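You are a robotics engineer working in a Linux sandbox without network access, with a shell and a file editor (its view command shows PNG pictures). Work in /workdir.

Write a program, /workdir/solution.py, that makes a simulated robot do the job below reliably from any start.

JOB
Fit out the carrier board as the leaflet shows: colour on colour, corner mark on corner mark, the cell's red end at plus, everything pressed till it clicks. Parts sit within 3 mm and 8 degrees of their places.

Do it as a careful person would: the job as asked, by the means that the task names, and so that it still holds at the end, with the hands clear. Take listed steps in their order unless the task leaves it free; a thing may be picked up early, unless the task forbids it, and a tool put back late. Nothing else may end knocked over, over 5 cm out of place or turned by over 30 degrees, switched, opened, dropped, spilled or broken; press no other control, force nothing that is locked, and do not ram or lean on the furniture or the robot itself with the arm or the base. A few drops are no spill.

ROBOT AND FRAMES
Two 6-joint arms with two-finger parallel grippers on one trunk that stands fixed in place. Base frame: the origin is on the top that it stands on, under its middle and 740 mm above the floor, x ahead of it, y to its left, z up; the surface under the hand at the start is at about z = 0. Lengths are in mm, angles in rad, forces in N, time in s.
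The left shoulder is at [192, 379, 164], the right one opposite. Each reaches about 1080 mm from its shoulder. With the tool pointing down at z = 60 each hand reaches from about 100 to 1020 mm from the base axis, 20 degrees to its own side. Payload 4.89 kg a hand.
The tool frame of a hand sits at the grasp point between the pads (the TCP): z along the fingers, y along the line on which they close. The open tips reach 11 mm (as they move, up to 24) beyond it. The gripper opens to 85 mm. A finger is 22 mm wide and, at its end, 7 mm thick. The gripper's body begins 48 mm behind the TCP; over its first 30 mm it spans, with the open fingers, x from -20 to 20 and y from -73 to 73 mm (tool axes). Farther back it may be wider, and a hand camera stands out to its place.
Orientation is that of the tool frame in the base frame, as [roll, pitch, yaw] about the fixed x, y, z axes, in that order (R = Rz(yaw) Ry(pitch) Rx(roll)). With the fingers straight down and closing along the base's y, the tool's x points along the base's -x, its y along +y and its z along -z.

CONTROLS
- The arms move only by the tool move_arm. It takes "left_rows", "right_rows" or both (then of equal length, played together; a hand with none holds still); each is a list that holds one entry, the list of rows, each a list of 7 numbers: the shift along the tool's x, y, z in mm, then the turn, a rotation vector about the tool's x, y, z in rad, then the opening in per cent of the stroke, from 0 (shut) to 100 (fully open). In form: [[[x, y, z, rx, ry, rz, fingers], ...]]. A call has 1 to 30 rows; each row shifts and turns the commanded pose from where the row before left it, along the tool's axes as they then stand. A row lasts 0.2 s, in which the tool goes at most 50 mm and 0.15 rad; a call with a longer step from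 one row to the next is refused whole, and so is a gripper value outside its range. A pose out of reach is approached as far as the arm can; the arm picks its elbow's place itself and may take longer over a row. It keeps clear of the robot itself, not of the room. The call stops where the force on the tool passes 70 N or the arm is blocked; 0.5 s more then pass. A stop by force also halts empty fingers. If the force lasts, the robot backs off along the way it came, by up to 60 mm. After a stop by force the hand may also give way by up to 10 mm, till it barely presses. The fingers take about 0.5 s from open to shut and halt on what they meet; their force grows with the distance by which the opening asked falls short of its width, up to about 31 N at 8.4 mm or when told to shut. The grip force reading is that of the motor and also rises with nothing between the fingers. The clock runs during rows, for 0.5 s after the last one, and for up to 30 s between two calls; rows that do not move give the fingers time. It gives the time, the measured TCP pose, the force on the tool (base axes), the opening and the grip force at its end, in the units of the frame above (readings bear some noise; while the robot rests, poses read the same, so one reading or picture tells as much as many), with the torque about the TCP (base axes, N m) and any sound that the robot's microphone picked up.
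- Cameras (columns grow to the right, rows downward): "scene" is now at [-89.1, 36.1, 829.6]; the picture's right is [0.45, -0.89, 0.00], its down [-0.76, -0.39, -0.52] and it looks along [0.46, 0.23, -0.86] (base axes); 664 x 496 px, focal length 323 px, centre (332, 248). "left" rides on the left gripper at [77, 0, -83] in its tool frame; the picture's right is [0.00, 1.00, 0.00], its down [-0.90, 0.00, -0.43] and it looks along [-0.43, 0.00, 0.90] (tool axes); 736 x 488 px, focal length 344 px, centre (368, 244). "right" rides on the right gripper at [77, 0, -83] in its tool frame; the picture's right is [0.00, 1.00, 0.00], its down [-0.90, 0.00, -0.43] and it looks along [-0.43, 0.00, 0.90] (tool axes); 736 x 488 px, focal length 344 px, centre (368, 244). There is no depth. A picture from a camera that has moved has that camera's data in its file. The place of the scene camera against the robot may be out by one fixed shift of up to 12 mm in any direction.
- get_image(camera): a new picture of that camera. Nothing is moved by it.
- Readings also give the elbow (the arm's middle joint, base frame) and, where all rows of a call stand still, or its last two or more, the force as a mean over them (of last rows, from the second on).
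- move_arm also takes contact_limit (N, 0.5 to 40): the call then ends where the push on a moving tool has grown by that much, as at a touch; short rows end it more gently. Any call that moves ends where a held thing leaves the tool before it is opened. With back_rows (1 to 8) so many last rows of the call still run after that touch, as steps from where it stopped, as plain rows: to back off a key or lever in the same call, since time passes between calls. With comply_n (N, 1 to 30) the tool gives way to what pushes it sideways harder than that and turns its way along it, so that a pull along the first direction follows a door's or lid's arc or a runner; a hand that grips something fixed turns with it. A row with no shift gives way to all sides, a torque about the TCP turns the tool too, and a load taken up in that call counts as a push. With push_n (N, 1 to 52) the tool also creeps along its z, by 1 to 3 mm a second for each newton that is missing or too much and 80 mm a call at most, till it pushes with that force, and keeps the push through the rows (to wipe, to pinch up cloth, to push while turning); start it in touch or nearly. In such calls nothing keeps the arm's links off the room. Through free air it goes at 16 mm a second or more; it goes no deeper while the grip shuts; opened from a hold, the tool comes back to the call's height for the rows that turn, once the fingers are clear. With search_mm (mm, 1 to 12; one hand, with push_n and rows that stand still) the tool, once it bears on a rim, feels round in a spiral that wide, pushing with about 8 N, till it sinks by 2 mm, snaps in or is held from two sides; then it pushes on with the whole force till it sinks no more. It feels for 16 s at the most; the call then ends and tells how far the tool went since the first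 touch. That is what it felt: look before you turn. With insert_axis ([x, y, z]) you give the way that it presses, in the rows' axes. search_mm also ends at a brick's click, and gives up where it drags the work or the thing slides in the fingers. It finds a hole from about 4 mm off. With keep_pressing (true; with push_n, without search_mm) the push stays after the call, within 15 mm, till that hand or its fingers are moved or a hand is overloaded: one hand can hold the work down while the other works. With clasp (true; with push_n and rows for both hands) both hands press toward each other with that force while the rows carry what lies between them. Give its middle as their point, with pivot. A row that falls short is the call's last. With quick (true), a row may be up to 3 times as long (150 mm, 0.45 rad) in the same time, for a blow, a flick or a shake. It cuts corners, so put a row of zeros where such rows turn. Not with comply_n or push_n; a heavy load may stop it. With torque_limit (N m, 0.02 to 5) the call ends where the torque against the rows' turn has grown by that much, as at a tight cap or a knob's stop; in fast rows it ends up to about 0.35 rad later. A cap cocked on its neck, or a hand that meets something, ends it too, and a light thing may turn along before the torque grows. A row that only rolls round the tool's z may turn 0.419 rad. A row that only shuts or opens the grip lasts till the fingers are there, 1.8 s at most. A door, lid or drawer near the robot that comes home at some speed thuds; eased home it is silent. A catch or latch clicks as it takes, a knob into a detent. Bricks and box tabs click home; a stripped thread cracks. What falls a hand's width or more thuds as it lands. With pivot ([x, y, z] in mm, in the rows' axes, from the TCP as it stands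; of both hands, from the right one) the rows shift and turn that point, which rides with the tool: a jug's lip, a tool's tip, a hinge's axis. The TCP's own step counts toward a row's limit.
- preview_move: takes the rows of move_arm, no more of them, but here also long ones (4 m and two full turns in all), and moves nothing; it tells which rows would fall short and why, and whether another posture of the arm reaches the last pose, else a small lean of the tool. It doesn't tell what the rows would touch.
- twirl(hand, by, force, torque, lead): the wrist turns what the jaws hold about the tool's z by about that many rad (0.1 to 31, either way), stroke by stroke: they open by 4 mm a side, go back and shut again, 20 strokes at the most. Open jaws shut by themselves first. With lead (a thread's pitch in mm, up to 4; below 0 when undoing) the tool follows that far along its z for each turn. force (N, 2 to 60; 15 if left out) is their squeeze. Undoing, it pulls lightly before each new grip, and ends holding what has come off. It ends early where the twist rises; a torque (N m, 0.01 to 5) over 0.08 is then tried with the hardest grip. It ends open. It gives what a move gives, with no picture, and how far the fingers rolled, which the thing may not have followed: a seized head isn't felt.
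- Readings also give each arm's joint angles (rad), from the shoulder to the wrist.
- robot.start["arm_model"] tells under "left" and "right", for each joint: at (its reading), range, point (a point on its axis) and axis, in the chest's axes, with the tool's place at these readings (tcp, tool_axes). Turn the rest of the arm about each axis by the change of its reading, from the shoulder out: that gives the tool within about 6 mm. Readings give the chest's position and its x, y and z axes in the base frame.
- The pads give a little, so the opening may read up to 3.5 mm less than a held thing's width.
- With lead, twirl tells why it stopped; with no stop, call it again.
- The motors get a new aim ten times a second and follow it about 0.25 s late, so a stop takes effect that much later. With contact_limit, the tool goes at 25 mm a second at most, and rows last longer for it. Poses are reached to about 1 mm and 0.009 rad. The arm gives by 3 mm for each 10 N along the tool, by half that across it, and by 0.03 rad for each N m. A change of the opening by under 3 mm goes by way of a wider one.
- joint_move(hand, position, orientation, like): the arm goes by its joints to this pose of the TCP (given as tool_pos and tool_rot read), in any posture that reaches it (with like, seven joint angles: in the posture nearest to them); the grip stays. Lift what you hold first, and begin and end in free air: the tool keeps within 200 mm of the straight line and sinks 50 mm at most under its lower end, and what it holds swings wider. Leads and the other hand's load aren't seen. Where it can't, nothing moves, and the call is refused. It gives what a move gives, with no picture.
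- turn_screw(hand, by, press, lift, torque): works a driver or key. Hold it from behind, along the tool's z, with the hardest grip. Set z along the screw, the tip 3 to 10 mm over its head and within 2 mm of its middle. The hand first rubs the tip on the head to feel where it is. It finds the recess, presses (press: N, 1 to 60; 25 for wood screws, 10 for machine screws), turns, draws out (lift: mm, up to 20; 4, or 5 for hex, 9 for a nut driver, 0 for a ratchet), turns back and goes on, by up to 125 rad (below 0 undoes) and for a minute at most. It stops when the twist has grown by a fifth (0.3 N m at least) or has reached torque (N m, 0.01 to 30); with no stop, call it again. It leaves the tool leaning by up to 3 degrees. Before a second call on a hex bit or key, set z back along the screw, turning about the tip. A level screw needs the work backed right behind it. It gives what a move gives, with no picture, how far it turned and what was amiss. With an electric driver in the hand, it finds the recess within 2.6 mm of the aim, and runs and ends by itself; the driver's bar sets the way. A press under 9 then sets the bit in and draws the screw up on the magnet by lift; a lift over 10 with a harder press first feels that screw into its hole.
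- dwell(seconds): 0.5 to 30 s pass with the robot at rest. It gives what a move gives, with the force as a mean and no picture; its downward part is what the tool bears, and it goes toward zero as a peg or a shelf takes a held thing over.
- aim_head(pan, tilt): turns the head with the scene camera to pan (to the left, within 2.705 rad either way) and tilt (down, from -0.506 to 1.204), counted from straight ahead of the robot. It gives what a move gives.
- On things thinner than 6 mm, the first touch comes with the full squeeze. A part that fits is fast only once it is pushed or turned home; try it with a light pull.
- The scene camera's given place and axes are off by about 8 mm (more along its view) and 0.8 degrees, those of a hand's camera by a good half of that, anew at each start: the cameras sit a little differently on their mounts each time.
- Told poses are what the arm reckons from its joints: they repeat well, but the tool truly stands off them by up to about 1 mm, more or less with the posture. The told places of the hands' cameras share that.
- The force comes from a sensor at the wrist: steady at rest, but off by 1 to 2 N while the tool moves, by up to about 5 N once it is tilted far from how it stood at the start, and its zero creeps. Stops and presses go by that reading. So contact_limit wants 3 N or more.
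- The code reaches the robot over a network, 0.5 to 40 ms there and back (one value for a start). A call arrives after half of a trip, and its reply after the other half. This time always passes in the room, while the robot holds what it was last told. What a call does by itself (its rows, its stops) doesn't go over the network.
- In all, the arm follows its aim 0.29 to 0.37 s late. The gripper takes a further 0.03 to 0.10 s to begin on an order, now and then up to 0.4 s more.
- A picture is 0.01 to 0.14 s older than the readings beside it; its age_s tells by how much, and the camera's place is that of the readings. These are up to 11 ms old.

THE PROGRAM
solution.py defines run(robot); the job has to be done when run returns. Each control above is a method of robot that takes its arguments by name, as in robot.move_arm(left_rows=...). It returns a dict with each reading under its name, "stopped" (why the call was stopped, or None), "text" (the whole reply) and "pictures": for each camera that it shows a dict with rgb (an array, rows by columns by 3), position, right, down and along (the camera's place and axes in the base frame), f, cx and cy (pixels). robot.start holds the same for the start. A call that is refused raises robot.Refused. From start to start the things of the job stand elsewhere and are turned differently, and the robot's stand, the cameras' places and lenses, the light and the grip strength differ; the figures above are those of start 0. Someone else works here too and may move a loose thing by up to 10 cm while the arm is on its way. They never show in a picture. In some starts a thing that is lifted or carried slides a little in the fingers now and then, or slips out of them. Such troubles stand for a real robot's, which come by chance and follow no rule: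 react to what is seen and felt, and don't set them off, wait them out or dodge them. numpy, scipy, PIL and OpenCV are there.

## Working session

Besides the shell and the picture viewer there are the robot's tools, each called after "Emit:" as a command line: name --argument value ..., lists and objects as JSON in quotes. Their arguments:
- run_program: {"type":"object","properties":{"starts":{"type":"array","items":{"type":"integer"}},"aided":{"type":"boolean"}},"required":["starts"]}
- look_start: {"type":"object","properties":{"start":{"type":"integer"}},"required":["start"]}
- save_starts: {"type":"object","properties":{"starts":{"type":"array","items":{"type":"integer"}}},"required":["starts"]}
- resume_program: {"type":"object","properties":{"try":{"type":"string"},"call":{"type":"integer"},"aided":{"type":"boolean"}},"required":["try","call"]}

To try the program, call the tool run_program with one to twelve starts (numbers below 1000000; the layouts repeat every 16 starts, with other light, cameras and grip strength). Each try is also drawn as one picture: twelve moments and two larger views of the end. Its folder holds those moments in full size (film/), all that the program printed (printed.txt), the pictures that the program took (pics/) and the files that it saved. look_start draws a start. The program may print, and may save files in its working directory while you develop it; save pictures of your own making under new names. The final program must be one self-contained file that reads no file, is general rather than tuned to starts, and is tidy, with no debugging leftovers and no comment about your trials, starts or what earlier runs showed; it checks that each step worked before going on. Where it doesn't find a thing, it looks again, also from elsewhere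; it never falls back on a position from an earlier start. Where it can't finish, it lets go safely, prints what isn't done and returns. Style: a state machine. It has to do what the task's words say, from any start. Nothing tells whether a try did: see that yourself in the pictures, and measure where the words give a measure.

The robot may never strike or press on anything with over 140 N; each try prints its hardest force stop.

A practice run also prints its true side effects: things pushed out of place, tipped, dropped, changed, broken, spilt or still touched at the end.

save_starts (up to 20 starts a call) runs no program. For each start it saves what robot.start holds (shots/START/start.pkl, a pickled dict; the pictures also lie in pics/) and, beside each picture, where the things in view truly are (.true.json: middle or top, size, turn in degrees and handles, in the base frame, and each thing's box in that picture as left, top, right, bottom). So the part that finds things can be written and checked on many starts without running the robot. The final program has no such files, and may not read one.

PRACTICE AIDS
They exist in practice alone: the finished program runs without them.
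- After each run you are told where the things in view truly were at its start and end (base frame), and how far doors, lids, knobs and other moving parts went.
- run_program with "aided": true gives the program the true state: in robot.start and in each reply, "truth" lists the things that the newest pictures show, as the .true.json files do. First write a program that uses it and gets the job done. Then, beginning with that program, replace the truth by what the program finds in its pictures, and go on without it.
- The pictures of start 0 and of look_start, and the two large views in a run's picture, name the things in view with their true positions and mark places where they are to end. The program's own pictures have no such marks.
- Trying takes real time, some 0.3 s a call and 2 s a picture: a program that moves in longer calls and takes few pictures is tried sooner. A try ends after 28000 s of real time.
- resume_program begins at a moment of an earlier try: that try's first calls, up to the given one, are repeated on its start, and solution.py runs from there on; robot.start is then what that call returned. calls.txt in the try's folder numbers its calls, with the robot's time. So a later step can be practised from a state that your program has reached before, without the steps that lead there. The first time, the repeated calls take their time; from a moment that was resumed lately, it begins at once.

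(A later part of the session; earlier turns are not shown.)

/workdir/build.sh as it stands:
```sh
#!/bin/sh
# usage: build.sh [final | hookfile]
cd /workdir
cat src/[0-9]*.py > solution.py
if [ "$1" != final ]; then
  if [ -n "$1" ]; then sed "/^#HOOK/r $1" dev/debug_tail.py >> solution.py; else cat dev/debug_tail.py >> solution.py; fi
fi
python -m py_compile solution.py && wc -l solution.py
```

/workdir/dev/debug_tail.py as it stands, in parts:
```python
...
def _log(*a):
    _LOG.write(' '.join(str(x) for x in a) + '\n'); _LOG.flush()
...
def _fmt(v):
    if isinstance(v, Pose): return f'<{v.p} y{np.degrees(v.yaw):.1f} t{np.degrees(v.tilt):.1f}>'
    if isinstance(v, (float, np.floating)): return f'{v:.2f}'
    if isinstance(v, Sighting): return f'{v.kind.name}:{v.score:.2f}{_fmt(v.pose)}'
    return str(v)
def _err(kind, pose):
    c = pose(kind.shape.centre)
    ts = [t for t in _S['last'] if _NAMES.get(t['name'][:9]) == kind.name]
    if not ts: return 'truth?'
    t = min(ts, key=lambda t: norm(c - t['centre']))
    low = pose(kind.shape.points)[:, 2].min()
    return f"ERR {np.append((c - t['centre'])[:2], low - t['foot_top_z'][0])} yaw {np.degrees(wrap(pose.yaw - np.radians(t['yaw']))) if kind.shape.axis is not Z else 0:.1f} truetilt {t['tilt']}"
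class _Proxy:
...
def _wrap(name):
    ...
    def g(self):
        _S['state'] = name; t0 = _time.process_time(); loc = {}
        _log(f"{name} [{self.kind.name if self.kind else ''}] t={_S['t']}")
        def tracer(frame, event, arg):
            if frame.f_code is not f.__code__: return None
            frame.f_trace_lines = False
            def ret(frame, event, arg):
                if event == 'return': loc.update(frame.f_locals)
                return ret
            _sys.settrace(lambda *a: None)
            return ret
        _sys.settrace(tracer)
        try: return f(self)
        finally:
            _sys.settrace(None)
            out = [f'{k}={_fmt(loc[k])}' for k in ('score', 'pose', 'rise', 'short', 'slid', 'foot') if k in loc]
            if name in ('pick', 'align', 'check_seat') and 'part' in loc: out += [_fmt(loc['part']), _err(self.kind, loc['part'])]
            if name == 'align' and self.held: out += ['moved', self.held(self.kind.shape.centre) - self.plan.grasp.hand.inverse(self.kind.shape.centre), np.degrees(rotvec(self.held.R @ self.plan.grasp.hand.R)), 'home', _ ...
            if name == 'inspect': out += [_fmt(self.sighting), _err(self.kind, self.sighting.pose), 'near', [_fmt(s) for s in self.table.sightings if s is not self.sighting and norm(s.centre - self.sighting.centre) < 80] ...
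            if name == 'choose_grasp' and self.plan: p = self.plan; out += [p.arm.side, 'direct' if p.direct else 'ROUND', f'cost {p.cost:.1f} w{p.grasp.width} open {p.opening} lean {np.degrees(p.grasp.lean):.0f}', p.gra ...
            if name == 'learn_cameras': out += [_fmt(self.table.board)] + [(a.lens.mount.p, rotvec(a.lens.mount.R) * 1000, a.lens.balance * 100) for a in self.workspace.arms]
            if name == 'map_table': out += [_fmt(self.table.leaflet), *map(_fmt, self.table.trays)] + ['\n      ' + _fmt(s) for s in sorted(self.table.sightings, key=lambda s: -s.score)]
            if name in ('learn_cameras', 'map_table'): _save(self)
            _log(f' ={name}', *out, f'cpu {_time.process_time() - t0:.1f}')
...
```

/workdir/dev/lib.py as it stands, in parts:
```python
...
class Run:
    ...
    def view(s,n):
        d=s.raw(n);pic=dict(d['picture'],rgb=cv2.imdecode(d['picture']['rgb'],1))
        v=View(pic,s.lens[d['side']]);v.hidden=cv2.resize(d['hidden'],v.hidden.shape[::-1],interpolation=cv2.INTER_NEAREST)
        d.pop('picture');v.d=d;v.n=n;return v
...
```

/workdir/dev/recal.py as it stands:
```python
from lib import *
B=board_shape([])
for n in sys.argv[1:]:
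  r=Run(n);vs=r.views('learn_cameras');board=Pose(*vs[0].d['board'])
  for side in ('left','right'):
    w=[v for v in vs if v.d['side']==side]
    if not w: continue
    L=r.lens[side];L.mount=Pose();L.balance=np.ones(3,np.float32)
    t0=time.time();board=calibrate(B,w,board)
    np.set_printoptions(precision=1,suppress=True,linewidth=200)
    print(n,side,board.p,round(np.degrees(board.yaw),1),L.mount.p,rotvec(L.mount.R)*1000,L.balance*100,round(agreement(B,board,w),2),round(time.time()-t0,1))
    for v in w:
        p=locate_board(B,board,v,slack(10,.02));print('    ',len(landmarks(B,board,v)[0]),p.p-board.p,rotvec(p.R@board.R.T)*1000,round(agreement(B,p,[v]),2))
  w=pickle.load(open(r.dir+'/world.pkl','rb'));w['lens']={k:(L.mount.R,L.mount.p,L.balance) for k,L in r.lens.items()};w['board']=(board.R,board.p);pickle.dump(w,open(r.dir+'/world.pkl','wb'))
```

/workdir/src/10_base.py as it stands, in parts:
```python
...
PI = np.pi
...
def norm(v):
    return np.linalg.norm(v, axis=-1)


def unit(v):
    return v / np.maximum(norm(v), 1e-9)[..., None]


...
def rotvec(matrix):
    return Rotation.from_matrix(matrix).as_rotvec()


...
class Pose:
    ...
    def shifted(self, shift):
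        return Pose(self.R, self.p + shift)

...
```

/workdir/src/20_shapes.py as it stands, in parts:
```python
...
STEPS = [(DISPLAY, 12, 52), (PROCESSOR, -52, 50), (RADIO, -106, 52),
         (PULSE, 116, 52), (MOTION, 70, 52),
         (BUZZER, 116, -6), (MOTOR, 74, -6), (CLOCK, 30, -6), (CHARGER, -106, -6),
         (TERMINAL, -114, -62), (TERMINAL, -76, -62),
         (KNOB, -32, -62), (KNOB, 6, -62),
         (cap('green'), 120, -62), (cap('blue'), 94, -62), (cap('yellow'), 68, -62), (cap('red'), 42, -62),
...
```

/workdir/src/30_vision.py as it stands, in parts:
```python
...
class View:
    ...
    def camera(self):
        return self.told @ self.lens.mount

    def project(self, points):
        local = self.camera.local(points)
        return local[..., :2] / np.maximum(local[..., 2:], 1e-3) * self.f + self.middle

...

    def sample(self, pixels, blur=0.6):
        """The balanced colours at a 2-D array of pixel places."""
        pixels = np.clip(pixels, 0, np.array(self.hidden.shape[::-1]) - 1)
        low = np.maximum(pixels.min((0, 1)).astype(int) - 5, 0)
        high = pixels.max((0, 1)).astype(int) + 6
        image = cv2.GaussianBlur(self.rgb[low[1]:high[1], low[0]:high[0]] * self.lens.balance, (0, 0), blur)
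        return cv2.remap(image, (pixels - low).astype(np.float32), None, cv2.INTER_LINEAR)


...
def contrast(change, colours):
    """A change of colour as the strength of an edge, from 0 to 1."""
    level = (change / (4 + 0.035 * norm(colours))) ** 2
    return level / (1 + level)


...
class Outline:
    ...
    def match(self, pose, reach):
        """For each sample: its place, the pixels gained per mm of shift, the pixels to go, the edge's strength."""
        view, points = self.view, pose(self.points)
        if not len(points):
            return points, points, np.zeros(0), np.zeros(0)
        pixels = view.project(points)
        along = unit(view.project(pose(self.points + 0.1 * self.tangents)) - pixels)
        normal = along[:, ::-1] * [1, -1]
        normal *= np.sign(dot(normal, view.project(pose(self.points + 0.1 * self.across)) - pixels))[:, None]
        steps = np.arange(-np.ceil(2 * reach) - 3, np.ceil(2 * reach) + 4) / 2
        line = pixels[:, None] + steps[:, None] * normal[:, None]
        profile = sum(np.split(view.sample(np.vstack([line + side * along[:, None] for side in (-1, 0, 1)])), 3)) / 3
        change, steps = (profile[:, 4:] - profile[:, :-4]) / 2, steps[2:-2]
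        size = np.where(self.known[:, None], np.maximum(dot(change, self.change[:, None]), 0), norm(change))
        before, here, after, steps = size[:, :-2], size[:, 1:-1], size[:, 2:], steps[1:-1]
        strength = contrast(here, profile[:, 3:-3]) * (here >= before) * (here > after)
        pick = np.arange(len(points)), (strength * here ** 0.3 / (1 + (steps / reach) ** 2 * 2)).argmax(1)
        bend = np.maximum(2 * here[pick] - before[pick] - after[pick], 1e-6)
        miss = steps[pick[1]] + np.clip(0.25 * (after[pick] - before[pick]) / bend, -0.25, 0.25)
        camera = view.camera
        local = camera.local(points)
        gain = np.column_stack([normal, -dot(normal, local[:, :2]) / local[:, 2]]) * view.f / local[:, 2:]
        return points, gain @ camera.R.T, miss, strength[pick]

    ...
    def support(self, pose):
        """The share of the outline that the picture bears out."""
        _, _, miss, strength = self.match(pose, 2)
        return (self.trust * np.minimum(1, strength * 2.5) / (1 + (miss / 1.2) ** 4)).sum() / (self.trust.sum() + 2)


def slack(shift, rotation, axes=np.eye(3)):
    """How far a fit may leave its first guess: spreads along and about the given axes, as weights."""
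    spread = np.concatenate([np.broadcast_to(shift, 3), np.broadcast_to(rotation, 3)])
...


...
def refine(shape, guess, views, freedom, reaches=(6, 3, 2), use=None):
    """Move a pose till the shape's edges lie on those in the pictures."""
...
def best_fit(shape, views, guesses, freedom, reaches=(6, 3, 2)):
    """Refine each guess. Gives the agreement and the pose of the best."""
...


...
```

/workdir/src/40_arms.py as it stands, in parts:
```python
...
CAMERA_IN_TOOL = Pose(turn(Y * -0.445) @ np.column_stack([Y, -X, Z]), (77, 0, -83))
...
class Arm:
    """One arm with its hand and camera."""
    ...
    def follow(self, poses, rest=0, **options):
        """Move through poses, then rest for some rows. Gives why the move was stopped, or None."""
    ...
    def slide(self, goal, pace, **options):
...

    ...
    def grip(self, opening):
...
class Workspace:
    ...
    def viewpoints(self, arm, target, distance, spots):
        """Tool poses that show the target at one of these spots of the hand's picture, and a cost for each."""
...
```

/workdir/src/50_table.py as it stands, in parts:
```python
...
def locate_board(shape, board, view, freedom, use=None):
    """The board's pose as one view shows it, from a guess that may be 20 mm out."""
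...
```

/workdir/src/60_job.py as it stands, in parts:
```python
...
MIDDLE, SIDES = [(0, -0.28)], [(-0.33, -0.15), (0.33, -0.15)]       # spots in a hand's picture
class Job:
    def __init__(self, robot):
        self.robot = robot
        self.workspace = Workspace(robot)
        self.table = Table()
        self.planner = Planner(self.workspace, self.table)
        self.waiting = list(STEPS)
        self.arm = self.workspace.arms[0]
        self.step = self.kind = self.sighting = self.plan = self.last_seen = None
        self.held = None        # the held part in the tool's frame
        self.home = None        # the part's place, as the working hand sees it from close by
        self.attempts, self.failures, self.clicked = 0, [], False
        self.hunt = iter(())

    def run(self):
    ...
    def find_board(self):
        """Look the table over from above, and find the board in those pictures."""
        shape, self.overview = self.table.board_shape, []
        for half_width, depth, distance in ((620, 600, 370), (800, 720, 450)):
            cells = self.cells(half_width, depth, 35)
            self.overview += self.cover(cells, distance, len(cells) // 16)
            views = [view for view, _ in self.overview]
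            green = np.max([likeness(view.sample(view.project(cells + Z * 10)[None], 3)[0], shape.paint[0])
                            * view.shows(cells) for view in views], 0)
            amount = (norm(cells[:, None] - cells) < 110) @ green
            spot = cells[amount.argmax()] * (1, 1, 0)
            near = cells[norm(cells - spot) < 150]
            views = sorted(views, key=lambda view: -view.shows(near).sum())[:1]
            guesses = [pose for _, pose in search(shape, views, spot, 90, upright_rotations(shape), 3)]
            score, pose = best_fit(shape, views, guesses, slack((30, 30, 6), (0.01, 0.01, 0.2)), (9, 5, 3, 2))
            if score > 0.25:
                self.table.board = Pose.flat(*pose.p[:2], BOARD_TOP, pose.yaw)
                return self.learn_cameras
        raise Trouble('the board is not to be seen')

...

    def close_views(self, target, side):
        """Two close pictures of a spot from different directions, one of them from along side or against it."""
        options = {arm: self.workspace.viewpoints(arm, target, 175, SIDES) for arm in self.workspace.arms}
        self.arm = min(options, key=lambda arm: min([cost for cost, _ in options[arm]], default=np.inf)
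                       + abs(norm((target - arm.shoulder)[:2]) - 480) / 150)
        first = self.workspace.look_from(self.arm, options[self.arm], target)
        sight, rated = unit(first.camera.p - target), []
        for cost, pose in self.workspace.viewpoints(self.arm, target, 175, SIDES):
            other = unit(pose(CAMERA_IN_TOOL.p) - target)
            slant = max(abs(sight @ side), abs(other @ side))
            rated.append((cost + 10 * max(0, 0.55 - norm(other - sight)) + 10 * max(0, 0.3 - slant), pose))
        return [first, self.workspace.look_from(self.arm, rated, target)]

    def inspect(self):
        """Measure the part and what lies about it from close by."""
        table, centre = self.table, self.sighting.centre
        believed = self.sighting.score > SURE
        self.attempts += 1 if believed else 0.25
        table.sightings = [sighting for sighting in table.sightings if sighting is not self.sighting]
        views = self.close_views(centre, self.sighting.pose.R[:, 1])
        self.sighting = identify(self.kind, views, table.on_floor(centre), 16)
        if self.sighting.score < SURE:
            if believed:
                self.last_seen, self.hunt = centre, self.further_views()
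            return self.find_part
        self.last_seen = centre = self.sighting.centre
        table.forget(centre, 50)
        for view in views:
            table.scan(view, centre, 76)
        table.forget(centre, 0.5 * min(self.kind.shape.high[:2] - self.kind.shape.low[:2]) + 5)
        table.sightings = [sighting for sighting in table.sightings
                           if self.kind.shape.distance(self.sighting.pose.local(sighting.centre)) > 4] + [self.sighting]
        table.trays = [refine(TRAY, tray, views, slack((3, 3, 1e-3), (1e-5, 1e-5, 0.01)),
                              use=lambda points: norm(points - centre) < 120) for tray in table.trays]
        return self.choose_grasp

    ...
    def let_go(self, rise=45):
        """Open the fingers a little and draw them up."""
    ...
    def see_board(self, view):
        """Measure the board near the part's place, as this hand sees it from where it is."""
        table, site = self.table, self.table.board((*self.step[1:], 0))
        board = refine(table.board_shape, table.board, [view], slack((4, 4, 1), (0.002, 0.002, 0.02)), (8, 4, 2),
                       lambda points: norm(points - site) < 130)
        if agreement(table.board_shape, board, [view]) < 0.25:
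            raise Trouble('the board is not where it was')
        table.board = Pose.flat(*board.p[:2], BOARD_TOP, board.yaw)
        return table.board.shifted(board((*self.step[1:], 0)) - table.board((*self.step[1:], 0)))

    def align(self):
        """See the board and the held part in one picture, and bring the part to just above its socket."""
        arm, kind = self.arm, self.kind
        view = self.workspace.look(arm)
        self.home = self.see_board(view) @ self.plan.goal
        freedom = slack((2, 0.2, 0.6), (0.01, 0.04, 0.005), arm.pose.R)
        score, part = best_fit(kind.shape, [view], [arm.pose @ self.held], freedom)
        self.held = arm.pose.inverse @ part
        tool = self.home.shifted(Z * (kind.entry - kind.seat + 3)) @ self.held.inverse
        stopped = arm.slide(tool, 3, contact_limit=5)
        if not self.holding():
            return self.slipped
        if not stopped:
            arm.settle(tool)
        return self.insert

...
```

```bash
cd /workdir && python - <<'EOF'
s=open('src/30_vision.py').read()
s=s.replace('''        profile = sum(np.split(view.sample(np.vstack([line + side * along[:, None] for side in (-1, 0, 1)])), 3)) / 3
''','''        lanes = np.split(view.sample(np.vstack([line + side * along[:, None] for side in (-1, 0, 1)])), 3)
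        profile = sum(lanes) / 3
''')
s=s.replace('''        strength = contrast(here, profile[:, 3:-3]) * (here >= before) * (here > after)
''','''        crosswise = here ** 2 / (here ** 2 + norm(lanes[2] - lanes[0])[:, 3:-3] ** 2 / 4 + 1e-6)
        strength = np.minimum(1, 1.6 * contrast(here, profile[:, 3:-3])) * crosswise ** 2
        strength *= (here >= before) & (here > after)
''')
s=s.replace('''        """The share of the outline that the picture bears out."""
        _, _, miss, strength = self.match(pose, 2)
        return (self.trust * np.minimum(1, strength * 2.5) / (1 + (miss / 1.2) ** 4)).sum() / (self.trust.sum() + 2)
''','''        """How well the picture bears out the outline all round, from 0 to 1."""
        points, _, miss, strength = self.match(pose, 2)
        if len(points) < 10:
            return 0.0
        right, down = (self.view.project(points) - self.view.project(points.mean(0))).T
        sectors = self.trust * np.maximum(0, np.cos(np.arctan2(down, right) - np.arange(8)[:, None] * PI / 4)) ** 4
        shares = sectors @ (strength / (1 + (miss / 1.2) ** 4)) / (sectors.sum(1) + 0.3)
        return np.exp(np.average(np.log(shares + 0.02), weights=np.minimum(1, sectors.sum(1))))
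''')
open('src/30_vision.py','w').write(s)

s=open('src/60_job.py').read()
s=s.replace('''    def close_views(self, target, side):
        """Two close pictures of a spot from different directions, one of them from along side or against it."""''','''    def close_views(self, target):
        """Two close pictures of a spot from different directions."""''')
s=s.replace('''        sight, rated = unit(first.camera.p - target), []
        for cost, pose in self.workspace.viewpoints(self.arm, target, 175, SIDES):
            other = unit(pose(CAMERA_IN_TOOL.p) - target)
            slant = max(abs(sight @ side), abs(other @ side))
            rated.append((cost + 10 * max(0, 0.55 - norm(other - sight)) + 10 * max(0, 0.3 - slant), pose))
''','''        sight = unit(first.camera.p - target)
        rated = [(cost + 10 * max(0, 0.55 - norm(unit(pose(CAMERA_IN_TOOL.p) - target) - sight)), pose)
                 for cost, pose in self.workspace.viewpoints(self.arm, target, 175, SIDES)]
''')
s=s.replace("self.close_views(centre, self.sighting.pose.R[:, 1])","self.close_views(centre)")
s=s.replace('''        board = refine(table.board_shape, table.board, [view], slack((4, 4, 1), (0.002, 0.002, 0.02)), (8, 4, 2),
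                       lambda points: norm(points - site) < 130)''','''        board = locate_board(table.board_shape, table.board, view, slack((8, 8, 1), (0.002, 0.002, 0.04)),
                             lambda points: norm(points - site) < 130)''')
s=s.replace('''        self.home = self.see_board(view) @ self.plan.goal
        freedom = slack((2, 0.2, 0.6), (0.01, 0.04, 0.005), arm.pose.R)
        score, part = best_fit(kind.shape, [view], [arm.pose @ self.held], freedom)
        self.held = arm.pose.inverse @ part
''','''        freedom = slack((2, 0.2, 0.6), (0.01, 0.04, 0.005), arm.pose.R)
        score, part = best_fit(kind.shape, [view], [arm.pose @ self.held], freedom)
        self.held = arm.pose.inverse @ part
        view.hide(part(kind.shape.points))
        self.home = self.see_board(view) @ self.plan.goal
''')
s=s.replace("        self.hunt = iter(())\n","        self.overview, self.hunt = [], iter(())\n").replace("shape, self.overview = self.table.board_shape, []","shape = self.table.board_shape")
open('src/60_job.py','w').write(s)
s=open('src/30_vision.py').read()
s=s.replace('''    def sample(self, pixels, blur=0.6):''','''    def hide(self, points):
        """Leave out the part of the picture that a thing with these points covers."""
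        cv2.fillConvexPoly(self.hidden, cv2.convexHull(np.round(self.project(points)).astype(np.int32)), 1)

    def sample(self, pixels, blur=0.6):''')
open('src/30_vision.py','w').write(s)
s=open('dev/debug_tail.py').read()
s=s.replace("for s in sorted(self.table.sightings, key=lambda s: -s.score)]","for s in sorted(self.table.sightings, key=lambda s: -s.score)[:30]]")
s=s.replace("'near', [_fmt(s) for s in","'near', [f'{s.kind.name}:{s.score:.2f}' for s in")
open('dev/debug_tail.py','w').write(s)
EOF
cat > dev/sum.sh <<'EOF'
#!/bin/sh
grep -v '^   \|^[a-z_]* \[' /workdir/runs/$1*/log.txt | grep -v '=find_part\|=next_step\|=carry\|=recover\|=finish' | sed 's/ cpu [0-9.]*$//; s/  */ /g' | cut -c1-${2:-200}
EOF
chmod +x dev/sum.sh; ./build.sh; cd dev; python recal.py 011 012_start3 | grep -v '^   '
```

```text
1893 solution.py
011 left [381.1 -59.   18. ] -88.9 [ 2.2  5.1 -7.7] [-4.7 -2.8  1.4] [ 93.5  98.6 109.1] 0.67 5.0
011 right [382.8 -58.5  18. ] -89.1 [1.4 0.8 7. ] [-1.8 -6.7 -6. ] [ 86.8 100.5 117.4] 0.62 5.0
012_start3 left [317.  529.5  18. ] -143.6 [-0.5 -6.4  3.6] [-3.9 -1.5  3.4] [ 92.1  99.2 110.4] 0.61 4.1
012_start3 right [316.8 528.9  18. ] -143.8 [-2.7  2.8 -2. ] [-5.2 -3.3  0.9] [ 95.5  98.6 106.9] 0.58 4.3
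```

Emit:
run_program --starts '[1]' --aided true

```text
start 1: the program ran to its end; ended at 1978 s after 1261 calls; force stops 0; side effects: none; picture: runs/013_start1/film.png
truly, at the start (base frame, mm): green carrier board middle [382.0, -59.0, 18.0], turned -89.0 degrees; teal radio module middle [575.0, 209.0, 7.0], turned -133.0 degrees; black processor module middle [221.0, 81.0, 7.0], turned -75.0 degrees; blue display module middle [372.0, 422.0, 7.0], turned -111.0 degrees; purple motion sensor module middle [303.0, 300.0, 10.0], turned -124.0 degrees; red pulse sensor module middle [516.0, -64.0, 6.0], turned 74.0 degrees; white charging module middle [202.0, 10.0, 7.0], turned -62.0 degrees; yellow clock module middle [155.0, 210.0, 7.0], turned 116.0 degrees; orange vibration module middle [205.0, 287.0, 7.0], turned 75.0 degrees; grey buzzer module middle [333.0, 145.0, 14.0], turned 36.0 degrees; green terminal block middle [348.0, -312.0, 14.0], turned 15.0 degrees; green terminal block middle [263.0, -441.0, 14.0], turned 132.0 degrees; knurled silver knob middle [322.0, -468.0, 12.0], turned 122.0 degrees; knurled silver knob middle [429.0, -363.0, 12.0], turned 142.0 degrees; red button cap middle [195.0, -261.0, 5.0], turned -31.0 degrees; yellow button cap middle [483.0, -341.0, 9.0], turned 23.0 degrees
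truly, at the end (base frame, mm): green carrier board middle [382.0, -59.0, 18.0], turned -89.0 degrees; teal radio module middle [433.0, 48.0, 25.0], turned -89.0 degrees; black processor module middle [431.0, -10.0, 32.0], turned -88.0 degrees; blue display module middle [434.0, -70.0, 26.0], turned -89.0 degrees; purple motion sensor module middle [436.0, -128.0, 25.0], turned -89.0 degrees; red pulse sensor module middle [439.0, -174.0, 32.0], turned -88.0 degrees; white charging module middle [375.0, 47.0, 26.0], turned -89.0 degrees; yellow clock module middle [378.0, -89.0, 31.0], turned -89.0 degrees; orange vibration module middle [378.0, -133.0, 26.0], turned -89.0 degrees; grey buzzer module middle [378.0, -175.0, 29.0], turned -91.0 degrees; green terminal block middle [348.0, -312.0, 14.0], turned 16.0 degrees; green terminal block middle [318.0, 54.0, 29.0], turned -89.0 degrees; knurled silver knob middle [320.0, -28.0, 33.0], turned -162.0 degrees; knurled silver knob middle [320.0, -66.0, 33.0], turned -166.0 degrees; red button cap middle [321.0, -102.0, 28.0], turned -15.0 degrees; yellow button cap middle [321.0, -128.0, 28.0], turned 62.0 degrees
[94] align: the board is not where it was
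[125] press: no hand can press on the processor
[156] press: no hand can press on the processor
[191] press: no hand can press on the processor
[224] The processor is given up.
[330] press: no hand can press on the pulse sensor
[346] pick: the fingers closed to 25.2 mm on a part of 30 mm
[376] press: no hand can press on the pulse sensor
[399] press: no hand can press on the pulse sensor
[400] The pulse sensor is given up.
[813] pick: the fingers closed to 21.3 mm on a part of 26 mm
[873] The clock is given up.
[975] choose_grasp: the fingers cannot get at the terminal block
[980] choose_grasp: the fingers cannot get at the terminal block
[985] choose_grasp: the fingers cannot get at the terminal block
[990] choose_grasp: the fingers cannot get at the terminal block
[995] choose_grasp: the fingers cannot get at the terminal block
[1000] choose_grasp: the fingers cannot get at the terminal block
[1001] The terminal block is given up.
fitted 14 calls 1261 sim 1977.7 real 1770 cpu 380
```

```bash
cd /workdir; dev/sum.sh 013 215 | grep '=align\|=pick\|PRINT\|=choose' | sed 's/truetilt/tt/' | head -70; sed -n '/^pick \[display/,/^next_step/p' runs/013_start1/log.txt | cut -c1-170 | head -60
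```

```text
 =choose_grasp left direct cost 0.2 w46.0 open 54.0 lean 0 [ 0. 0. -5.] <[12. 52. 0.4] y-0.0 t0.0>
 =pick score=0.76 <[371. 421.2 -0.5] y-111.3 t0.0> ERR [-1. -0.8 -0.5] yaw -0.3 tt 0
 =align score=0.60 <[433.4 -68.7 46.7] y-89.0 t1.0> ERR [-1.5 0.2 -1.7] yaw -0.0 tt 1 moved [-1.2 0.6 1.1] [-0.4 -0.8 0. ] home <[432.9 -70.4 18.8] y-89.2 t0.0>
 =choose_grasp left direct cost 0.6 w52.0 open 60.0 lean 0 [ 0. 0. -5.] <[-52. 50. 0.4] y-0.0 t0.0>
 =pick score=0.65 <[220.1 81.5 -0.6] y-75.3 t0.0> ERR [-0.9 0.5 -0.6] yaw -0.3 tt 0
 =align score=0.55 <[430. -6.1 48.3] y-89.2 t1.7> ERR [-1. 1.1 -1.1] yaw -0.2 tt 0 moved [-0.8 0.2 0.4] [-0.3 1.8 -0. ] home <[433.1 -70.1 18.6] y-89.2 t0.0>
PRINT align: the board is not where it was
 =choose_grasp left direct cost 1.8 w30.0 open 38.0 lean 0 [ 0. 0. -1.8] <[-52. 50. 0.4] y-0.0 t0.0>
 =pick score=0.63 <[430.2 -5.4 22.7] y-90.8 t5.4> ERR [-2.3 0.2 -1.7] yaw -1.8 tt 11
 =align score=0.56 <[429.2 -6.7 49. ] y-89.0 t3.5> ERR [-2.4 0.4 -0.6] yaw -1.0 tt 7 moved [-1.2 -0.1 -0.9] [-0.4 -3.6 0.1] home <[429.8 -6.2 18.6] y-89.1 t0.0>
PRINT press: no hand can press on the processor
 =choose_grasp left direct cost 0.9 w30.0 open 38.0 lean 0 [ 0. 0. -5.] <[-52. 50. 0.4] y-0.0 t0.0>
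 =pick score=0.47 <[430.3 -6.1 27. ] y-89.2 t9.3> ERR [-1.8 0.3 -0.3] yaw -0.2 tt 7
 =align score=0.61 <[429.3 -6.8 46.5] y-88.9 t2.3> ERR [-2. 0.1 -0.4] yaw -0.9 tt 2 moved [-0.5 -0. 1.6] [0.2 2.4 0. ] home <[429.8 -6.4 18.7] y-89.2 t0.0>
PRINT press: no hand can press on the processor
 =choose_grasp left direct cost 0.9 w30.0 open 38.0 lean 0 [ 0. 0. -3.2] <[-52. 50. 0.4] y-0.0 t0.0>
 =pick score=0.69 <[430.3 -6. 23. ] y-89.4 t0.0> ERR [-1.7 0. -1. ] yaw -0.4 tt 1
 =align score=0.62 <[430.4 -6.2 46.9] y-89.3 t0.8> ERR [-1.5 -0.2 -1.4] yaw -0.3 tt 1 moved [1.1 0. 0.8] [-0. -0.8 -0. ] home <[429.7 -6.3 18.7] y-89.2 t0.0>
PRINT press: no hand can press on the processor
 =choose_grasp left direct cost 4.3 w52.0 open 60.0 lean 12 [-13. 0. -5.] <[-52. 50. 0.4] y-0.0 t0.0>
 =pick score=0.42 <[430.8 -1.9 16.2] y-91.8 t4.2> ERR [-1.1 3.7 -5. ] yaw -2.8 tt 7
 =align score=0.35 <[429.5 -6.6 47.8] y-89.1 t5.4> ERR [-0.5 3. -4.6] yaw -2.1 tt 9 moved [-0.7 0. 0.3] [-0.6 5.1 0.1] home <[429.9 -6.3 18.7] y-89.2 t0.0>
PRINT The processor is given up.
 =choose_grasp left direct cost 2.2 w24.0 open 32.0 lean 0 [ 0. 0. -5.] <[-106. 52. 0.4] y-0.0 t0.0>
 =pick score=0.69 <[573.7 208.6 0.1] y-132.8 t0.0> ERR [-1.3 -0.4 0.1] yaw 0.2 tt 0
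 =align score=0.56 <[431.3 47.1 48.4] y-89.0 t0.6> ERR [-1.6 0.1 0.2] yaw -0.0 tt 1 moved [-0.3 -0.6 0.4] [-0.3 0.5 0.1] home <[431. 47.5 18.7] y-89.2 t0.0>
 =choose_grasp right direct cost 1.3 w22.0 open 30.0 lean 0 [ 0. 0. -5.] <[116. 52. 0.4] y0.0 t0.0>
 =pick score=0.72 <[517.4 -63.6 -1.5] y73.6 t0.0> ERR [ 1.4 0.4 -1.5] yaw -0.4 tt 0
 =align score=0.52 <[ 434.6 -174.3 48.6] y-89.5 t0.2> ERR [ 0.6 -0.2 -1.5] yaw 0.5 tt 0 moved [-0.1 -0.1 0. ] [-0.1 0.2 0. ] home <[ 437.3 -173.8 18.8] y-89.0 t0.0>
 =choose_grasp right direct cost 3.8 w22.0 open 30.0 lean 12 [-0. -0. -1.8] <[116. 52. 0.4] y0.0 t0.0>
 =pick score=0.74 <[ 437.8 -173.7 23.5] y-89.1 t25.9> ERR [0.1 0.2 1.1] yaw -0.1 tt 26
 =align score=0.55 <[ 437.5 -173.9 48.2] y-89.1 t0.8> ERR [ 0.4 0. -1. ] yaw -0.1 tt 1 moved [ 0.3 -0.2 0.5] [-0.2 -0.6 0.1] home <[ 436.9 -173.9 18.7] y-89.0 t0.0>
PRINT press: no hand can press on the pulse sensor
 =choose_grasp right direct cost 2.3 w30.0 open 38.0 lean -12 [-0. 0. -3.2] <[116. 52. 0.4] y0.0 t0.0>
 =pick score=0.44 <[ 436.6 -175.8 27.1] y-90.6 t20.9> ERR [ 0.6 -0.9 -1.4] yaw -1.6 tt 14
PRINT pick: the fingers closed to 25.2 mm on a part of 30 mm
 =choose_grasp right direct cost 3.5 w22.0 open 30.0 lean 0 [-7.5 0. -3.2] <[116. 52. 0.4] y0.0 t0.0>
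 =pick score=0.56 <[ 436.3 -173.8 25.9] y-88.5 t34.3> ERR [0.7 0.2 0.9] yaw -0.5 tt 36
 =align score=0.49 <[ 436.3 -173.5 48.5] y-89.0 t0.9> ERR [0.4 0.5 0.3] yaw -0.0 tt 1 moved [ 0.3 -0. 1. ] [-0.1 1. 0. ] home <[ 436.6 -173.9 18.9] y-89.0 t0.0>
PRINT press: no hand can press on the pulse sensor
 =choose_grasp right direct cost 2.8 w22.0 open 30.0 lean 12 [-0. -0. -1.8] <[116. 52. 0.4] y0.0 t0.0>
 =pick score=0.70 <[ 437.3 -173.9 23.7] y-89.7 t20.0> ERR [0.2 0.1 0.3] yaw -0.7 tt 19
 =align score=0.51 <[ 437. -173.8 48. ] y-89.4 t0.1> ERR [ 1. 0.2 -0. ] yaw -0.4 tt 1 moved [-0.2 -0.2 0.4] [-0.3 0.1 0.1] home <[ 436.7 -173.9 18.7] y-89.0 t0.0>
PRINT press: no hand can press on the pulse sensor
PRINT The pulse sensor is given up.
 =choose_grasp left direct cost 0.8 w22.0 open 30.0 lean 0 [ 0. 0. -5.] <[70. 52. 0.4] y0.0 t0.0>
 =pick score=0.70 <[301.9 299.8 3.6] y-124.3 t0.0> ERR [-1.1 -0.2 -0.4] yaw -0.3 tt 0
 =align score=0.53 <[ 434.6 -128.5 46.6] y-89.2 t0.6> ERR [-1.4 -0.6 -0.5] yaw -0.2 tt 0 moved [-0.3 -0.3 0.5] [-0.3 0.1 0.1] home <[ 434. -128.5 18.8] y-89.1 t0.0>
 =choose_grasp left direct cost 0.8 w22.0 open 30.0 lean 0 [ 0. 0. -5.] <[116. -6. 0.4] y-0.0 t0.0>
 =pick score=0.81 <[332. 144.9 3.7] y35.3 t0.0> ERR [-1. -0.1 -0.3] yaw -0.7 tt 0
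 =align score=0.30 <[ 375. -175.3 48.4] y-89.3 t0.3> ERR [-2.1 -0.2 -0.7] yaw -0.3 tt 1 moved [-1.5 -0. 0.6] [-0.1 0. 0.1] home <[ 376.7 -175.1 18.8] y-89.1 t0.0>
 =choose_grasp right direct cost 4.2 w22.0 open 30.0 lean 0 [13. 0. -5.] <[116. -6. 0.4] y-0.0 t0.0>
 =pick score=0.90 <[ 379.7 -174.8 23.4] y-89.6 t31.5> ERR [0.7 0.3 0.8] yaw -0.6 tt 31
 =align score=0.52 <[ 377.4 -175. 48.3] y-89.0 t0.9> ERR [ 0.3 -0. 0.2] yaw -0.0 tt 1 moved [-0.5 -0.3 -0.7] [-0. -1.1 -0.1] home <[ 378.7 -174.7 18.6] y-89.1 t0.0>
 =choose_grasp right direct cost 4.2 w22.0 open 30.0 lean 0 [-7.5 0. -1.8] <[116. -6. 0.4] y-0.0 t0.0>
 =pick score=0.65 <[ 378.2 -174.8 23.9] y-88.8 t31.9> ERR [1.2 0.3 1.5] yaw 0.2 tt 33
 =align score=0.48 <[ 378.8 -174.5 48.4] y-88.9 t0.4> ERR [0.8 0.5 0.3] yaw -0.9 tt 1 moved [ 0.2 -0.2 -0.1] [-0. 0.4 0. ] home <[ 378.7 -174.7 18.6] y-89.0 t0.0>
 =choose_grasp right direct cost 0.9 w22.0 open 30.0 lean 0 [ 0. 0. -5.] <[74. -6. 0.4] y-0.0 t0.0>
 =pick score=0.69 <[205.3 286.9 -0.7] y75.0 t0.0> ERR [ 0.3 -0.1 -0.7] yaw -0.0 tt 0
 =align score=0.47 <[ 378.5 -132.9 47.9] y-88.9 t1.4> ERR [ 0.3 0.1 -0.4] yaw 0.1 tt 1 moved [-0.2 -0.2 0.1] [-0.1 -1.6 0. ] home <[ 378. -132.9 18.5] y-89.0 t0.0>
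 =choose_grasp right direct cost 1.0 w26.0 open 34.0 lean 0 [ 0. 0. -5.] <[30. -6. 0.4] y-0.0 t0.0>
 =pick score=0.72 <[155.6 209.9 -0.5] y116.4 t0.0> ERR [ 0.6 -0.1 -0.5] yaw 0.4 tt 0
 =align score=0.42 <[378.1 -88.5 48.4] y-89.1 t0.2> ERR [ 1.1 0.5 -0.6] yaw -0.1 tt 1 moved [-0.8 0.3 0.3] [ 0.2 0.3 -0. ] home <[377.1 -88.5 18.9] y-89.0 t0.0>
 =choose_grasp right direct cost 2.7 w26.0 open 34.0 lean 12 [ 0. -0. -1.8] <[30. -6. 0.4] y-0.0 t0.0>
 =pick score=0.71 <[377.7 -89.3 22.9] y-90.6 t16.8> ERR [ 0.8 0.1 -0.8] yaw -1.6 tt 16
 =align score=0.67 <[377.4 -88.1 48.3] y-89.1 t2.6> ERR [ 1.1 -0.2 -1.2] yaw -0.1 tt 3 moved [0. 0.1 0.1] [-0.5 -2.4 0.1] home <[377.4 -88.7 18.5] y-89.1 t0.0>
 =choose_grasp right direct cost 3.7 w26.0 open 34.0 lean 0 [-7.5 0. -3.2] <[30. -6. 0.4] y0.0 t0.0>
 =pick score=0.49 <[376.5 -88.6 26.5] y-87.9 t40.0> ERR [0.6 0.5 1.7] yaw 0.1 tt 41
 =align score=0.52 <[376.5 -88.4 47.8] y-89.2 t0.7> ERR [0.5 0.6 0.6] yaw -0.2 tt 1 moved [ 0.1 0. -0.5] [-0.3 0.4 0.1] home <[377.1 -88.7 18.8] y-89.0 t0.0>
 =choose_grasp right direct cost 3.3 w26.0 open 34.0 lean 12 [ 0. -0. -1.8] <[30. -6. 0.4] y0.0 t0.0>
pick [display] t=114.0
   32 l n12 [370.6 420.9  70.1] F [ 0.5 -0.3  0.1] w54.2/54.0 g0 
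   33 picture left
   34 l n3 [370.9 420.9  48. ] F [0.1 0.1 0.4] w54.2/54.0 g0 
   35 l n2 [370.9 420.9  48.2] F [ 0.  -0.2  0.3] w54.2/54.0 g0 
   36 l n2 [371.5 421.8  47.2] F [ 0.2 -0.3  0.4] w54.2/54.0 g0 
   37 l n2 [371.1 421.6  47.9] F [ 0.3 -0.2  0.1] w54.2/54.0 g0 
   38 l n9 [371.3 421.3  25.2] F [-0.1  0.1  0.2] w54.2/54.0 g0 {'contact_limit': 5}
   39 l n2 [371.3 421.3  25.2] F [-0.3 -0.3  0.1] w54.2/54.0 g0 
   40 l n2 [370.5 421.5  26.2] F [ 0.4 -0.4 -0.2] w54.2/54.0 g0 
   41 l n2 [371.3 420.4  26.1] F [ 0.  -0.1  0.2] w54.2/54.0 g0 
   42 l n3 [371.2 420.4  26.1] F [ 0.  -0.2  0.4] w45.8/41.0 g10 
 =pick score=0.76 <[371.  421.2  -0.5] y-111.3 t0.0> ERR [-1.  -0.8 -0.5] yaw -0.3 truetilt 0 cpu 0.2
carry [display] t=132.1
   43 l n7 [370.6 420.7  73.9] F [ 0.  -0.3 -0.4] w45.8/41.0 g11 
   44 r n19 [ 294.2 -663.4  223.3] F [-1.3 -0.4  0.6] w85.0/85.0 g0 
   45 l n27 [434.2 -70.   74. ] F [-0.2 -0.2 -0.1] w45.8/41.0 g10 
 =carry cpu 0.1
align [display] t=144.9
   46 picture left
   47 l n6 [434.1 -71.4  57. ] F [ 0.4 -0.5  0.2] w45.8/41.0 g11 {'contact_limit': 5}
   48 l n2 [433.3 -71.5  57.2] F [ 0.  -0.5  0.1] w45.8/41.0 g10 
   49 l n2 [433.1 -71.7  56. ] F [-0.1 -0.6  0.4] w45.8/41.0 g11 
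   50 l n2 [433.  -70.9  56.6] F [ 0.1 -0.6  0.3] w45.8/41.0 g11 
 =align score=0.60 <[433.4 -68.7  46.7] y-89.0 t1.0> ERR [-1.5  0.2 -1.7] yaw -0.0 truetilt 1 moved [-1.2  0.6  1.1] [-0.4 -0.8  0. ] home <[432.9 -70.4  18.8] y-89.2 t0.
insert [display] t=150.6
   51 l n1 [433.1 -70.8  55.6] F [ 0.2 -0.7  0.2] w45.8/41.0 g11 
   52 l n1 [433.  -71.   53.5] F [ 0.3 -0.8  0.3] w45.8/41.0 g11 
   53 l n1 [433.  -70.5  52.6] F [0.1 0.  0.6] w45.8/41.0 g11 
   54 l n1 [433.2 -70.6  51.6] F [-0.6  1.2  3.3] w45.8/41.0 g11 
   55 l n1 [433.3 -70.5  51.2] F [-1.   0.9  4.3] w45.8/41.0 g10 
   56 l n1 [433.5 -70.6  50.6] F [-1.5  1.7  7.2] w45.8/41.0 g10 
   57 l n1 [433.6 -70.6  50.3] F [-1.8  2.3  9.1] w45.8/41.0 g11 
   58 l n1 [433.4 -70.9  49. ] F [-3.1  1.9  9.9] w45.8/41.0 g11 
   59 l n1 [433.5 -71.   47.3] F [-3.1  1.7  9.9] w45.8/41.0 g11 
   60 l n1 [432.9 -71.1  46.3] F [-2.7  1.7  9.4] w45.8/41.0 g11 
   61 l n1 [432.5 -71.3  43.9] F [-3.2 -2.1  7.3] w45.1/41.0 g10 
   62 l n1 [432.3 -71.2  43.1] F [-1.8 -2.7  3.5] w45.1/41.0 g9 
   63 l n3 [432.3 -71.2  43.1] F [ 0.  -0.6  0.3] w52.5/52.0 g0 
   64 l n6 [432.4 -70.4  87.1] F [ 0.3 -0.4  0.1] w52.5/52.0 g0 
 =insert short=-1.50 cpu 0.1
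check_seat [display] t=165.1
   65 picture left
 =check_seat score=0.47 rise=4.67 <[433.6 -70.6  23.5] y-88.5 t7.0> ERR [-0.2 -0.4  2.6] yaw 0.5 truetilt 14 cpu 0.6
press [display] t=165.1
   66 l n3 [433.2 -70.9  85.1] F [-0.1 -0.5  0.3] w0.0/0.0 g16 
   67 l n4 [433.3 -70.7  65. ] F [ 0.2 -0.1  0.5] w0.0/0.0 g17 
   68 l n1 [433.1 -70.9  63.4] F [ 0.2 -0.4  0.4] w0.0/0.0 g17 
   69 l n1 [432.9 -70.6  62.1] F [ 0.  -0.2  0.5] w0.0/0.0 g16 
   70 l n1 [433.6 -70.8  61.5] F [0.9 0.3 3.3] w0.0/0.0 g17 
   71 l n1 [434.1 -70.8  61.2] F [1.4 0.2 5.3] w0.0/0.0 g17 
   72 l n1 [434.7 -70.8  60.9] F [2.4 1.7 8.5] w0.0/0.0 g18 
   73 l n1 [435.6 -70.8  60.7] F [ 2.1  1.9 10.9] w0.0/0.0 g12 
   74 l n1 [435.5 -70.9  59.7] F [ 2.5  2.  12.2] w0.0/0.0 g12 
   75 l n1 [435.9 -70.9  59.1] F [ 2.6  2.6 14.6] w0.0/0.0 g12 
   76 l n1 [435.6 -70.9  58.7] F [ 3.3  2.7 17.4] w0.0/0.0 g12 
   77 l n1 [436.1 -70.9  57.9] F [ 3.2  2.8 18.7] w0.0/0.0 g12 
   78 l n1 [436.1 -70.8  55.8] F [ 3.6  2.9 17.6] w0.0/0.0 g12  heard: snap
   79 l n1 [435.1 -71.   56.1] F [3.2 1.2 7.1] w0.0/0.0 g12 
   80 l n2 [433.3 -70.1  73. ] F [-0.1 -0.2  0. ] w0.0/0.0 g17 
```

```bash
cd /workdir && dev/sum.sh 013 225 | sed -n '/=inspect term/,$p' | sed 's/truetilt/tt/' | grep -v 'Not done\|=pick\|=insert\|=choose_grasp$' | awk '!/cannot get/' | head -38
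```

```text
 =inspect terminal block:0.70<[ 263.9 -441. 3.5] y132.1 t0.0> ERR [ 0.9 -0. -0.5] yaw 0.1 tt 0 near ['knob:0.89', 'knob:0.21']
 =choose_grasp right direct cost 1.3 w21.0 open 29.0 lean 12 [-0. -0. -4.] <[-114. -62. 0.6] y180.0 t0.0>
 =align score=0.72 <[317. 54. 49.] y91.1 t1.4> ERR [ 0.7 0. -1.1] yaw -179.9 tt 0 moved [ 0.6 0.1 -0.5] [ 0.2 1.3 -0. ] home <[318.8 54.3 18.1] y91.0 t0.0>
 =check_seat score=0.69 rise=1.02 <[318.9 54.4 18.8] y91.1 t1.1> ERR [ 1.1 0.4 -0.3] yaw -179.9 tt 0
 =inspect terminal block:0.22<[ 315.5 -152.3 39.9] y-72.1 t137.2> ERR [-35.9 153.8 13.4] yaw -88.1 tt 0 near ['knob:0.26']
 =inspect terminal block:0.19<[304.5 -74.6 34. ] y-113.5 t103.2> ERR [ -14. -118.9 -0.2] yaw -24.5 tt 0 near ['clock:0.62']
 =inspect terminal block:0.30<[466.9 21.8 33.9] y-90.9 t161.8> ERR [145.8 -31.4 -6.8] yaw -1.9 tt 0 near ['terminal block:0.22', 'processor:0.23', 'green cap:0.20', 'processor:0.43']
 =inspect terminal block:0.34<[467.5 52.4 36.9] y-86.8 t157.2> ERR [145.7 -2.3 -3.5] yaw 2.2 tt 0 near ['processor:0.23', 'green cap:0.20', 'processor:0.43']
 =inspect terminal block:0.51<[316.7 67. 23.2] y81.8 t39.5> ERR [-0.1 6.7 -2.2] yaw 170.8 tt 0 near ['processor:0.32', 'processor:0.28']
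 =inspect terminal block:0.62<[319. 54.7 18.5] y91.2 t0.0> ERR [ 1. 0.7 -0.5] yaw -179.8 tt 0 near ['processor:0.32', 'processor:0.29']
 =inspect terminal block:0.64<[318.8 54.6 18.1] y91.3 t0.0> ERR [ 0.8 0.6 -0.9] yaw -179.7 tt 0 near ['processor:0.32', 'terminal block:0.23']
 =inspect terminal block:0.64<[319.1 54.6 18.2] y91.1 t0.0> ERR [ 1.1 0.6 -0.8] yaw -179.9 tt 0 near ['processor:0.32', 'terminal block:0.22', 'processor:0.29']
 =inspect terminal block:0.65<[318.9 54.6 18.5] y91.1 t0.0> ERR [ 0.9 0.6 -0.5] yaw -179.9 tt 0 near ['processor:0.32', 'processor:0.29', 'terminal block:0.22']
 =inspect terminal block:0.64<[319. 54.6 18.3] y-88.9 t0.0> ERR [ 1. 0.6 -0.7] yaw 0.1 tt 0 near ['processor:0.32', 'processor:0.29']
PRINT The terminal block is given up.
 =inspect knob:0.75<[ 323.3 -468.1 3.9] y1.0 t0.0> ERR [ 1.3 -0.1 -0.1] yaw 0.0 tt 0 near []
 =choose_grasp right direct cost 0.0 w18.0 open 26.0 lean 0 [ 0. 0. -6.] <[-32. -62. 6.7] y-105.0 t0.0>
 =align score=0.63 <[318.9 -27.2 49.5] y166.1 t0.1> ERR [ 0.9 0.8 -0.5] yaw 0.0 tt 0 moved [ 0.1 -0.2 -0.8] [-0.1 0. 0. ] home <[320.1 -27.7 24.8] y166.0 t0.0>
 =check_seat score=0.58 rise=0.34 <[319.9 -27.6 25.2] y165.9 t1.4> ERR [ 0. 0.4 -0. ] yaw 0.0 tt 0
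 =inspect knob:0.72<[ 429.8 -362.7 4.1] y8.5 t0.0> ERR [0.8 0.3 0.1] yaw 0.0 tt 0 near ['yellow cap:0.83']
 =choose_grasp right direct cost 0.0 w18.0 open 26.0 lean 0 [ 0. 0. -6.] <[ 6. -62. 6.7] y-135.0 t0.0>
 =align score=0.60 <[320.3 -66.4 47.6] y135.9 t0.5> ERR [0.3 0.7 0.5] yaw 0.0 tt 1 moved [ 0.1 0.1 -0.7] [ 0.3 0.1 -0. ] home <[320.7 -65.4 25.1] y136.0 t0.0>
 =check_seat score=0.63 rise=0.09 <[320.3 -65.2 25.2] y136.0 t1.8> ERR [ 0.6 0.7 -0.1] yaw 0.0 tt 0
 =inspect green cap:0.78<[ 414.2 -467.1 3.1] y10.9 t0.0> truth? near []
 =choose_grasp right direct cost 0.6 w14.0 open 22.0 lean 0 [ 0. 0. -4.5] <[120. -62. 4.4] y-150.0 t0.0>
 =align score=0.69 <[ 321.4 -180. 49. ] y121.2 t0.1> truth? moved [-0.2 0.1 0. ] [ 0. -0.4 -0. ] home <[ 322.9 -179.5 22.6] y121.0 t0.0>
 =check_seat score=0.52 rise=0.17 <[ 322.9 -179.4 22.8] y121.0 t1.0> truth?
 =press
 =check_seat score=0.61 rise=-1.28 <[ 322.6 -179.6 21.6] y121.0 t0.4> truth?
 =inspect blue cap:0.77<[ 514.6 -205.2 -1.2] y11.7 t0.0> truth? near ['knob:0.40', 'knob:0.22', 'knob:0.23']
 =choose_grasp right direct cost 1.0 w14.0 open 22.0 lean 0 [ 0. 0. -2.5] <[ 94. -62. 4.4] y-30.0 t0.0>
 =align score=0.15 <[ 321.9 -153.5 47.8] y-119.2 t0.1> truth? moved [ 1.1 -0. 0.2] [-0.1 0.1 -0. ] home <[ 322.6 -153.8 22.3] y-119.1 t0.0>
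 =check_seat score=0.47 rise=-1.18 <[ 322.6 -153.4 21. ] y-119.1 t0.5> truth?
 =inspect yellow cap:0.60<[ 483.9 -341. 2.4] y22.2 t0.0> ERR [ 0.9 0. -1.6] yaw 0.0 tt 0 near ['cell:0.74']
 =choose_grasp right direct cost 1.0 w14.0 open 22.0 lean 0 [ 0. 0. -2.5] <[ 68. -62. 4.4] y-30.0 t0.0>
 =align score=0.16 <[ 322.7 -126.3 49.1] y-119.5 t0.4> ERR [ 0.7 1.7 -1.9] yaw 0.0 tt 0 moved [ 0.1 -0.1 0.4] [-0. -0.2 0. ] home <[ 322.1 -127.5 22.4] y-119.1 t0.0>
 =check_seat score=0.56 rise=-0.74 <[ 322. -127.8 21.7] y-119.1 t0.3> ERR [ 1. 0.2 -1.3] yaw 0.0 tt 0
 =inspect red cap:0.73<[ 195.5 -260.2 -1.1] y-15.6 t0.0> ERR [ 0.5 0.8 -1.1] yaw 0.0 tt 0 near []
```

```bash
cd /workdir && cat > dev/hook_map.py <<'EOF'
_init = Job.__init__
def _i(self, r):
    _init(self, r); self.waiting = [STEPS[i] for i in (3, 0, 9, 11, 13, 17)]
Job.__init__ = _i
Arm.settle = lambda s, g: None
_align = Job.align
def align(self):
    self.arm.grip(0)
    return _align(self)
Job.align = align
def insert(self):
    arm, kind = self.arm, self.kind
    seated = self.home @ self.held.inverse
    B = self.table.board.R
    top = kind.entry - kind.seat + 3
    offs = [(0, 0)] + [o for d in (0.7, 1.4, 2.1) for o in ((d, 0), (-d, 0), (0, d), (0, -d))]
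    for dx, dy in offs:
        g = seated.shifted(B @ (dx, dy, 0))
        arm.follow([arm.pose.shifted(Z * 6), g.shifted(Z * (top + 6)), g.shifted(Z * top)], rest=1)
        z = arm.force; at = (arm.pose.p - seated.p) @ B; yaw = np.degrees(rotvec(arm.pose.R @ seated.R.T))
        arm.slide(arm.pose.shifted(Z * (max(2.0, top - 8) - top)), 1.0, contact_limit=5)
        _log('MAP', kind.name, (dx, dy), at[:2], yaw, '->', (arm.pose.p - seated.p) @ B + Z * kind.seat, 'F', (arm.force - z) @ B, 'snap' in arm.reading['text'])
    arm.follow([arm.pose.shifted(Z * 6), seated.shifted(Z * 25)], rest=1)
    _align(self)
    seated = self.home @ self.held.inverse
    for f in (kind.push,):
        arm.follow([arm.pose], rest=8, push_n=f)
        _log('MAP push', kind.name, (arm.pose.p - seated.p) @ B + Z * kind.seat, arm.force)
    self.clicked = arm.clicked
    self.let_go()
    return self.check_seat
Job.insert = insert
EOF
./build.sh dev/hook_map.py
```

```text
1925 solution.py
```

Emit:
run_program --starts '[1]' --aided true

```text
start 1: the program ran to its end; ended at 708 s after 352 calls; force stops 0; side effects: none; picture: runs/014_start1/film.png
truly, at the start (base frame, mm): green carrier board middle [382.0, -59.0, 18.0], turned -89.0 degrees; teal radio module middle [575.0, 209.0, 7.0], turned -133.0 degrees; black processor module middle [221.0, 81.0, 7.0], turned -75.0 degrees; blue display module middle [372.0, 422.0, 7.0], turned -111.0 degrees; purple motion sensor module middle [303.0, 300.0, 10.0], turned -124.0 degrees; red pulse sensor module middle [516.0, -64.0, 6.0], turned 74.0 degrees; white charging module middle [202.0, 10.0, 7.0], turned -62.0 degrees; yellow clock module middle [155.0, 210.0, 7.0], turned 116.0 degrees; orange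 vibration module middle [205.0, 287.0, 7.0], turned 75.0 degrees; grey buzzer module middle [333.0, 145.0, 14.0], turned 36.0 degrees; green terminal block middle [348.0, -312.0, 14.0], turned 15.0 degrees; green terminal block middle [263.0, -441.0, 14.0], turned 132.0 degrees; knurled silver knob middle [322.0, -468.0, 12.0], turned 122.0 degrees; knurled silver knob middle [429.0, -363.0, 12.0], turned 142.0 degrees; red button cap middle [195.0, -261.0, 5.0], turned -31.0 degrees; yellow button cap middle [483.0, -341.0, 9.0], turned 23.0 degrees
truly, at the end (base frame, mm): green carrier board middle [382.0, -59.0, 18.0], turned -89.0 degrees; teal radio module middle [575.0, 209.0, 7.0], turned -133.0 degrees; black processor module middle [221.0, 81.0, 7.0], turned -75.0 degrees; blue display module middle [435.0, -70.0, 25.0], turned -89.0 degrees; purple motion sensor module middle [303.0, 300.0, 10.0], turned -124.0 degrees; red pulse sensor module middle [437.0, -174.0, 25.0], turned -89.0 degrees; white charging module middle [202.0, 10.0, 7.0], turned -62.0 degrees; yellow clock module middle [155.0, 210.0, 7.0], turned 116.0 degrees; orange vibration module middle [205.0, 287.0, 7.0], turned 75.0 degrees; grey buzzer module middle [333.0, 145.0, 14.0], turned 36.0 degrees; green terminal block middle [348.0, -312.0, 14.0], turned 16.0 degrees; green terminal block middle [319.0, 54.0, 30.0], turned -89.0 degrees; knurled silver knob middle [320.0, -28.0, 33.0], turned -167.0 degrees; knurled silver knob middle [429.0, -363.0, 12.0], turned 142.0 degrees; red button cap middle [195.0, -261.0, 5.0], turned -31.0 degrees; yellow button cap middle [483.0, -341.0, 9.0], turned 23.0 degrees
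fitted 6 calls 352 sim 708.5 real 674 cpu 90
```

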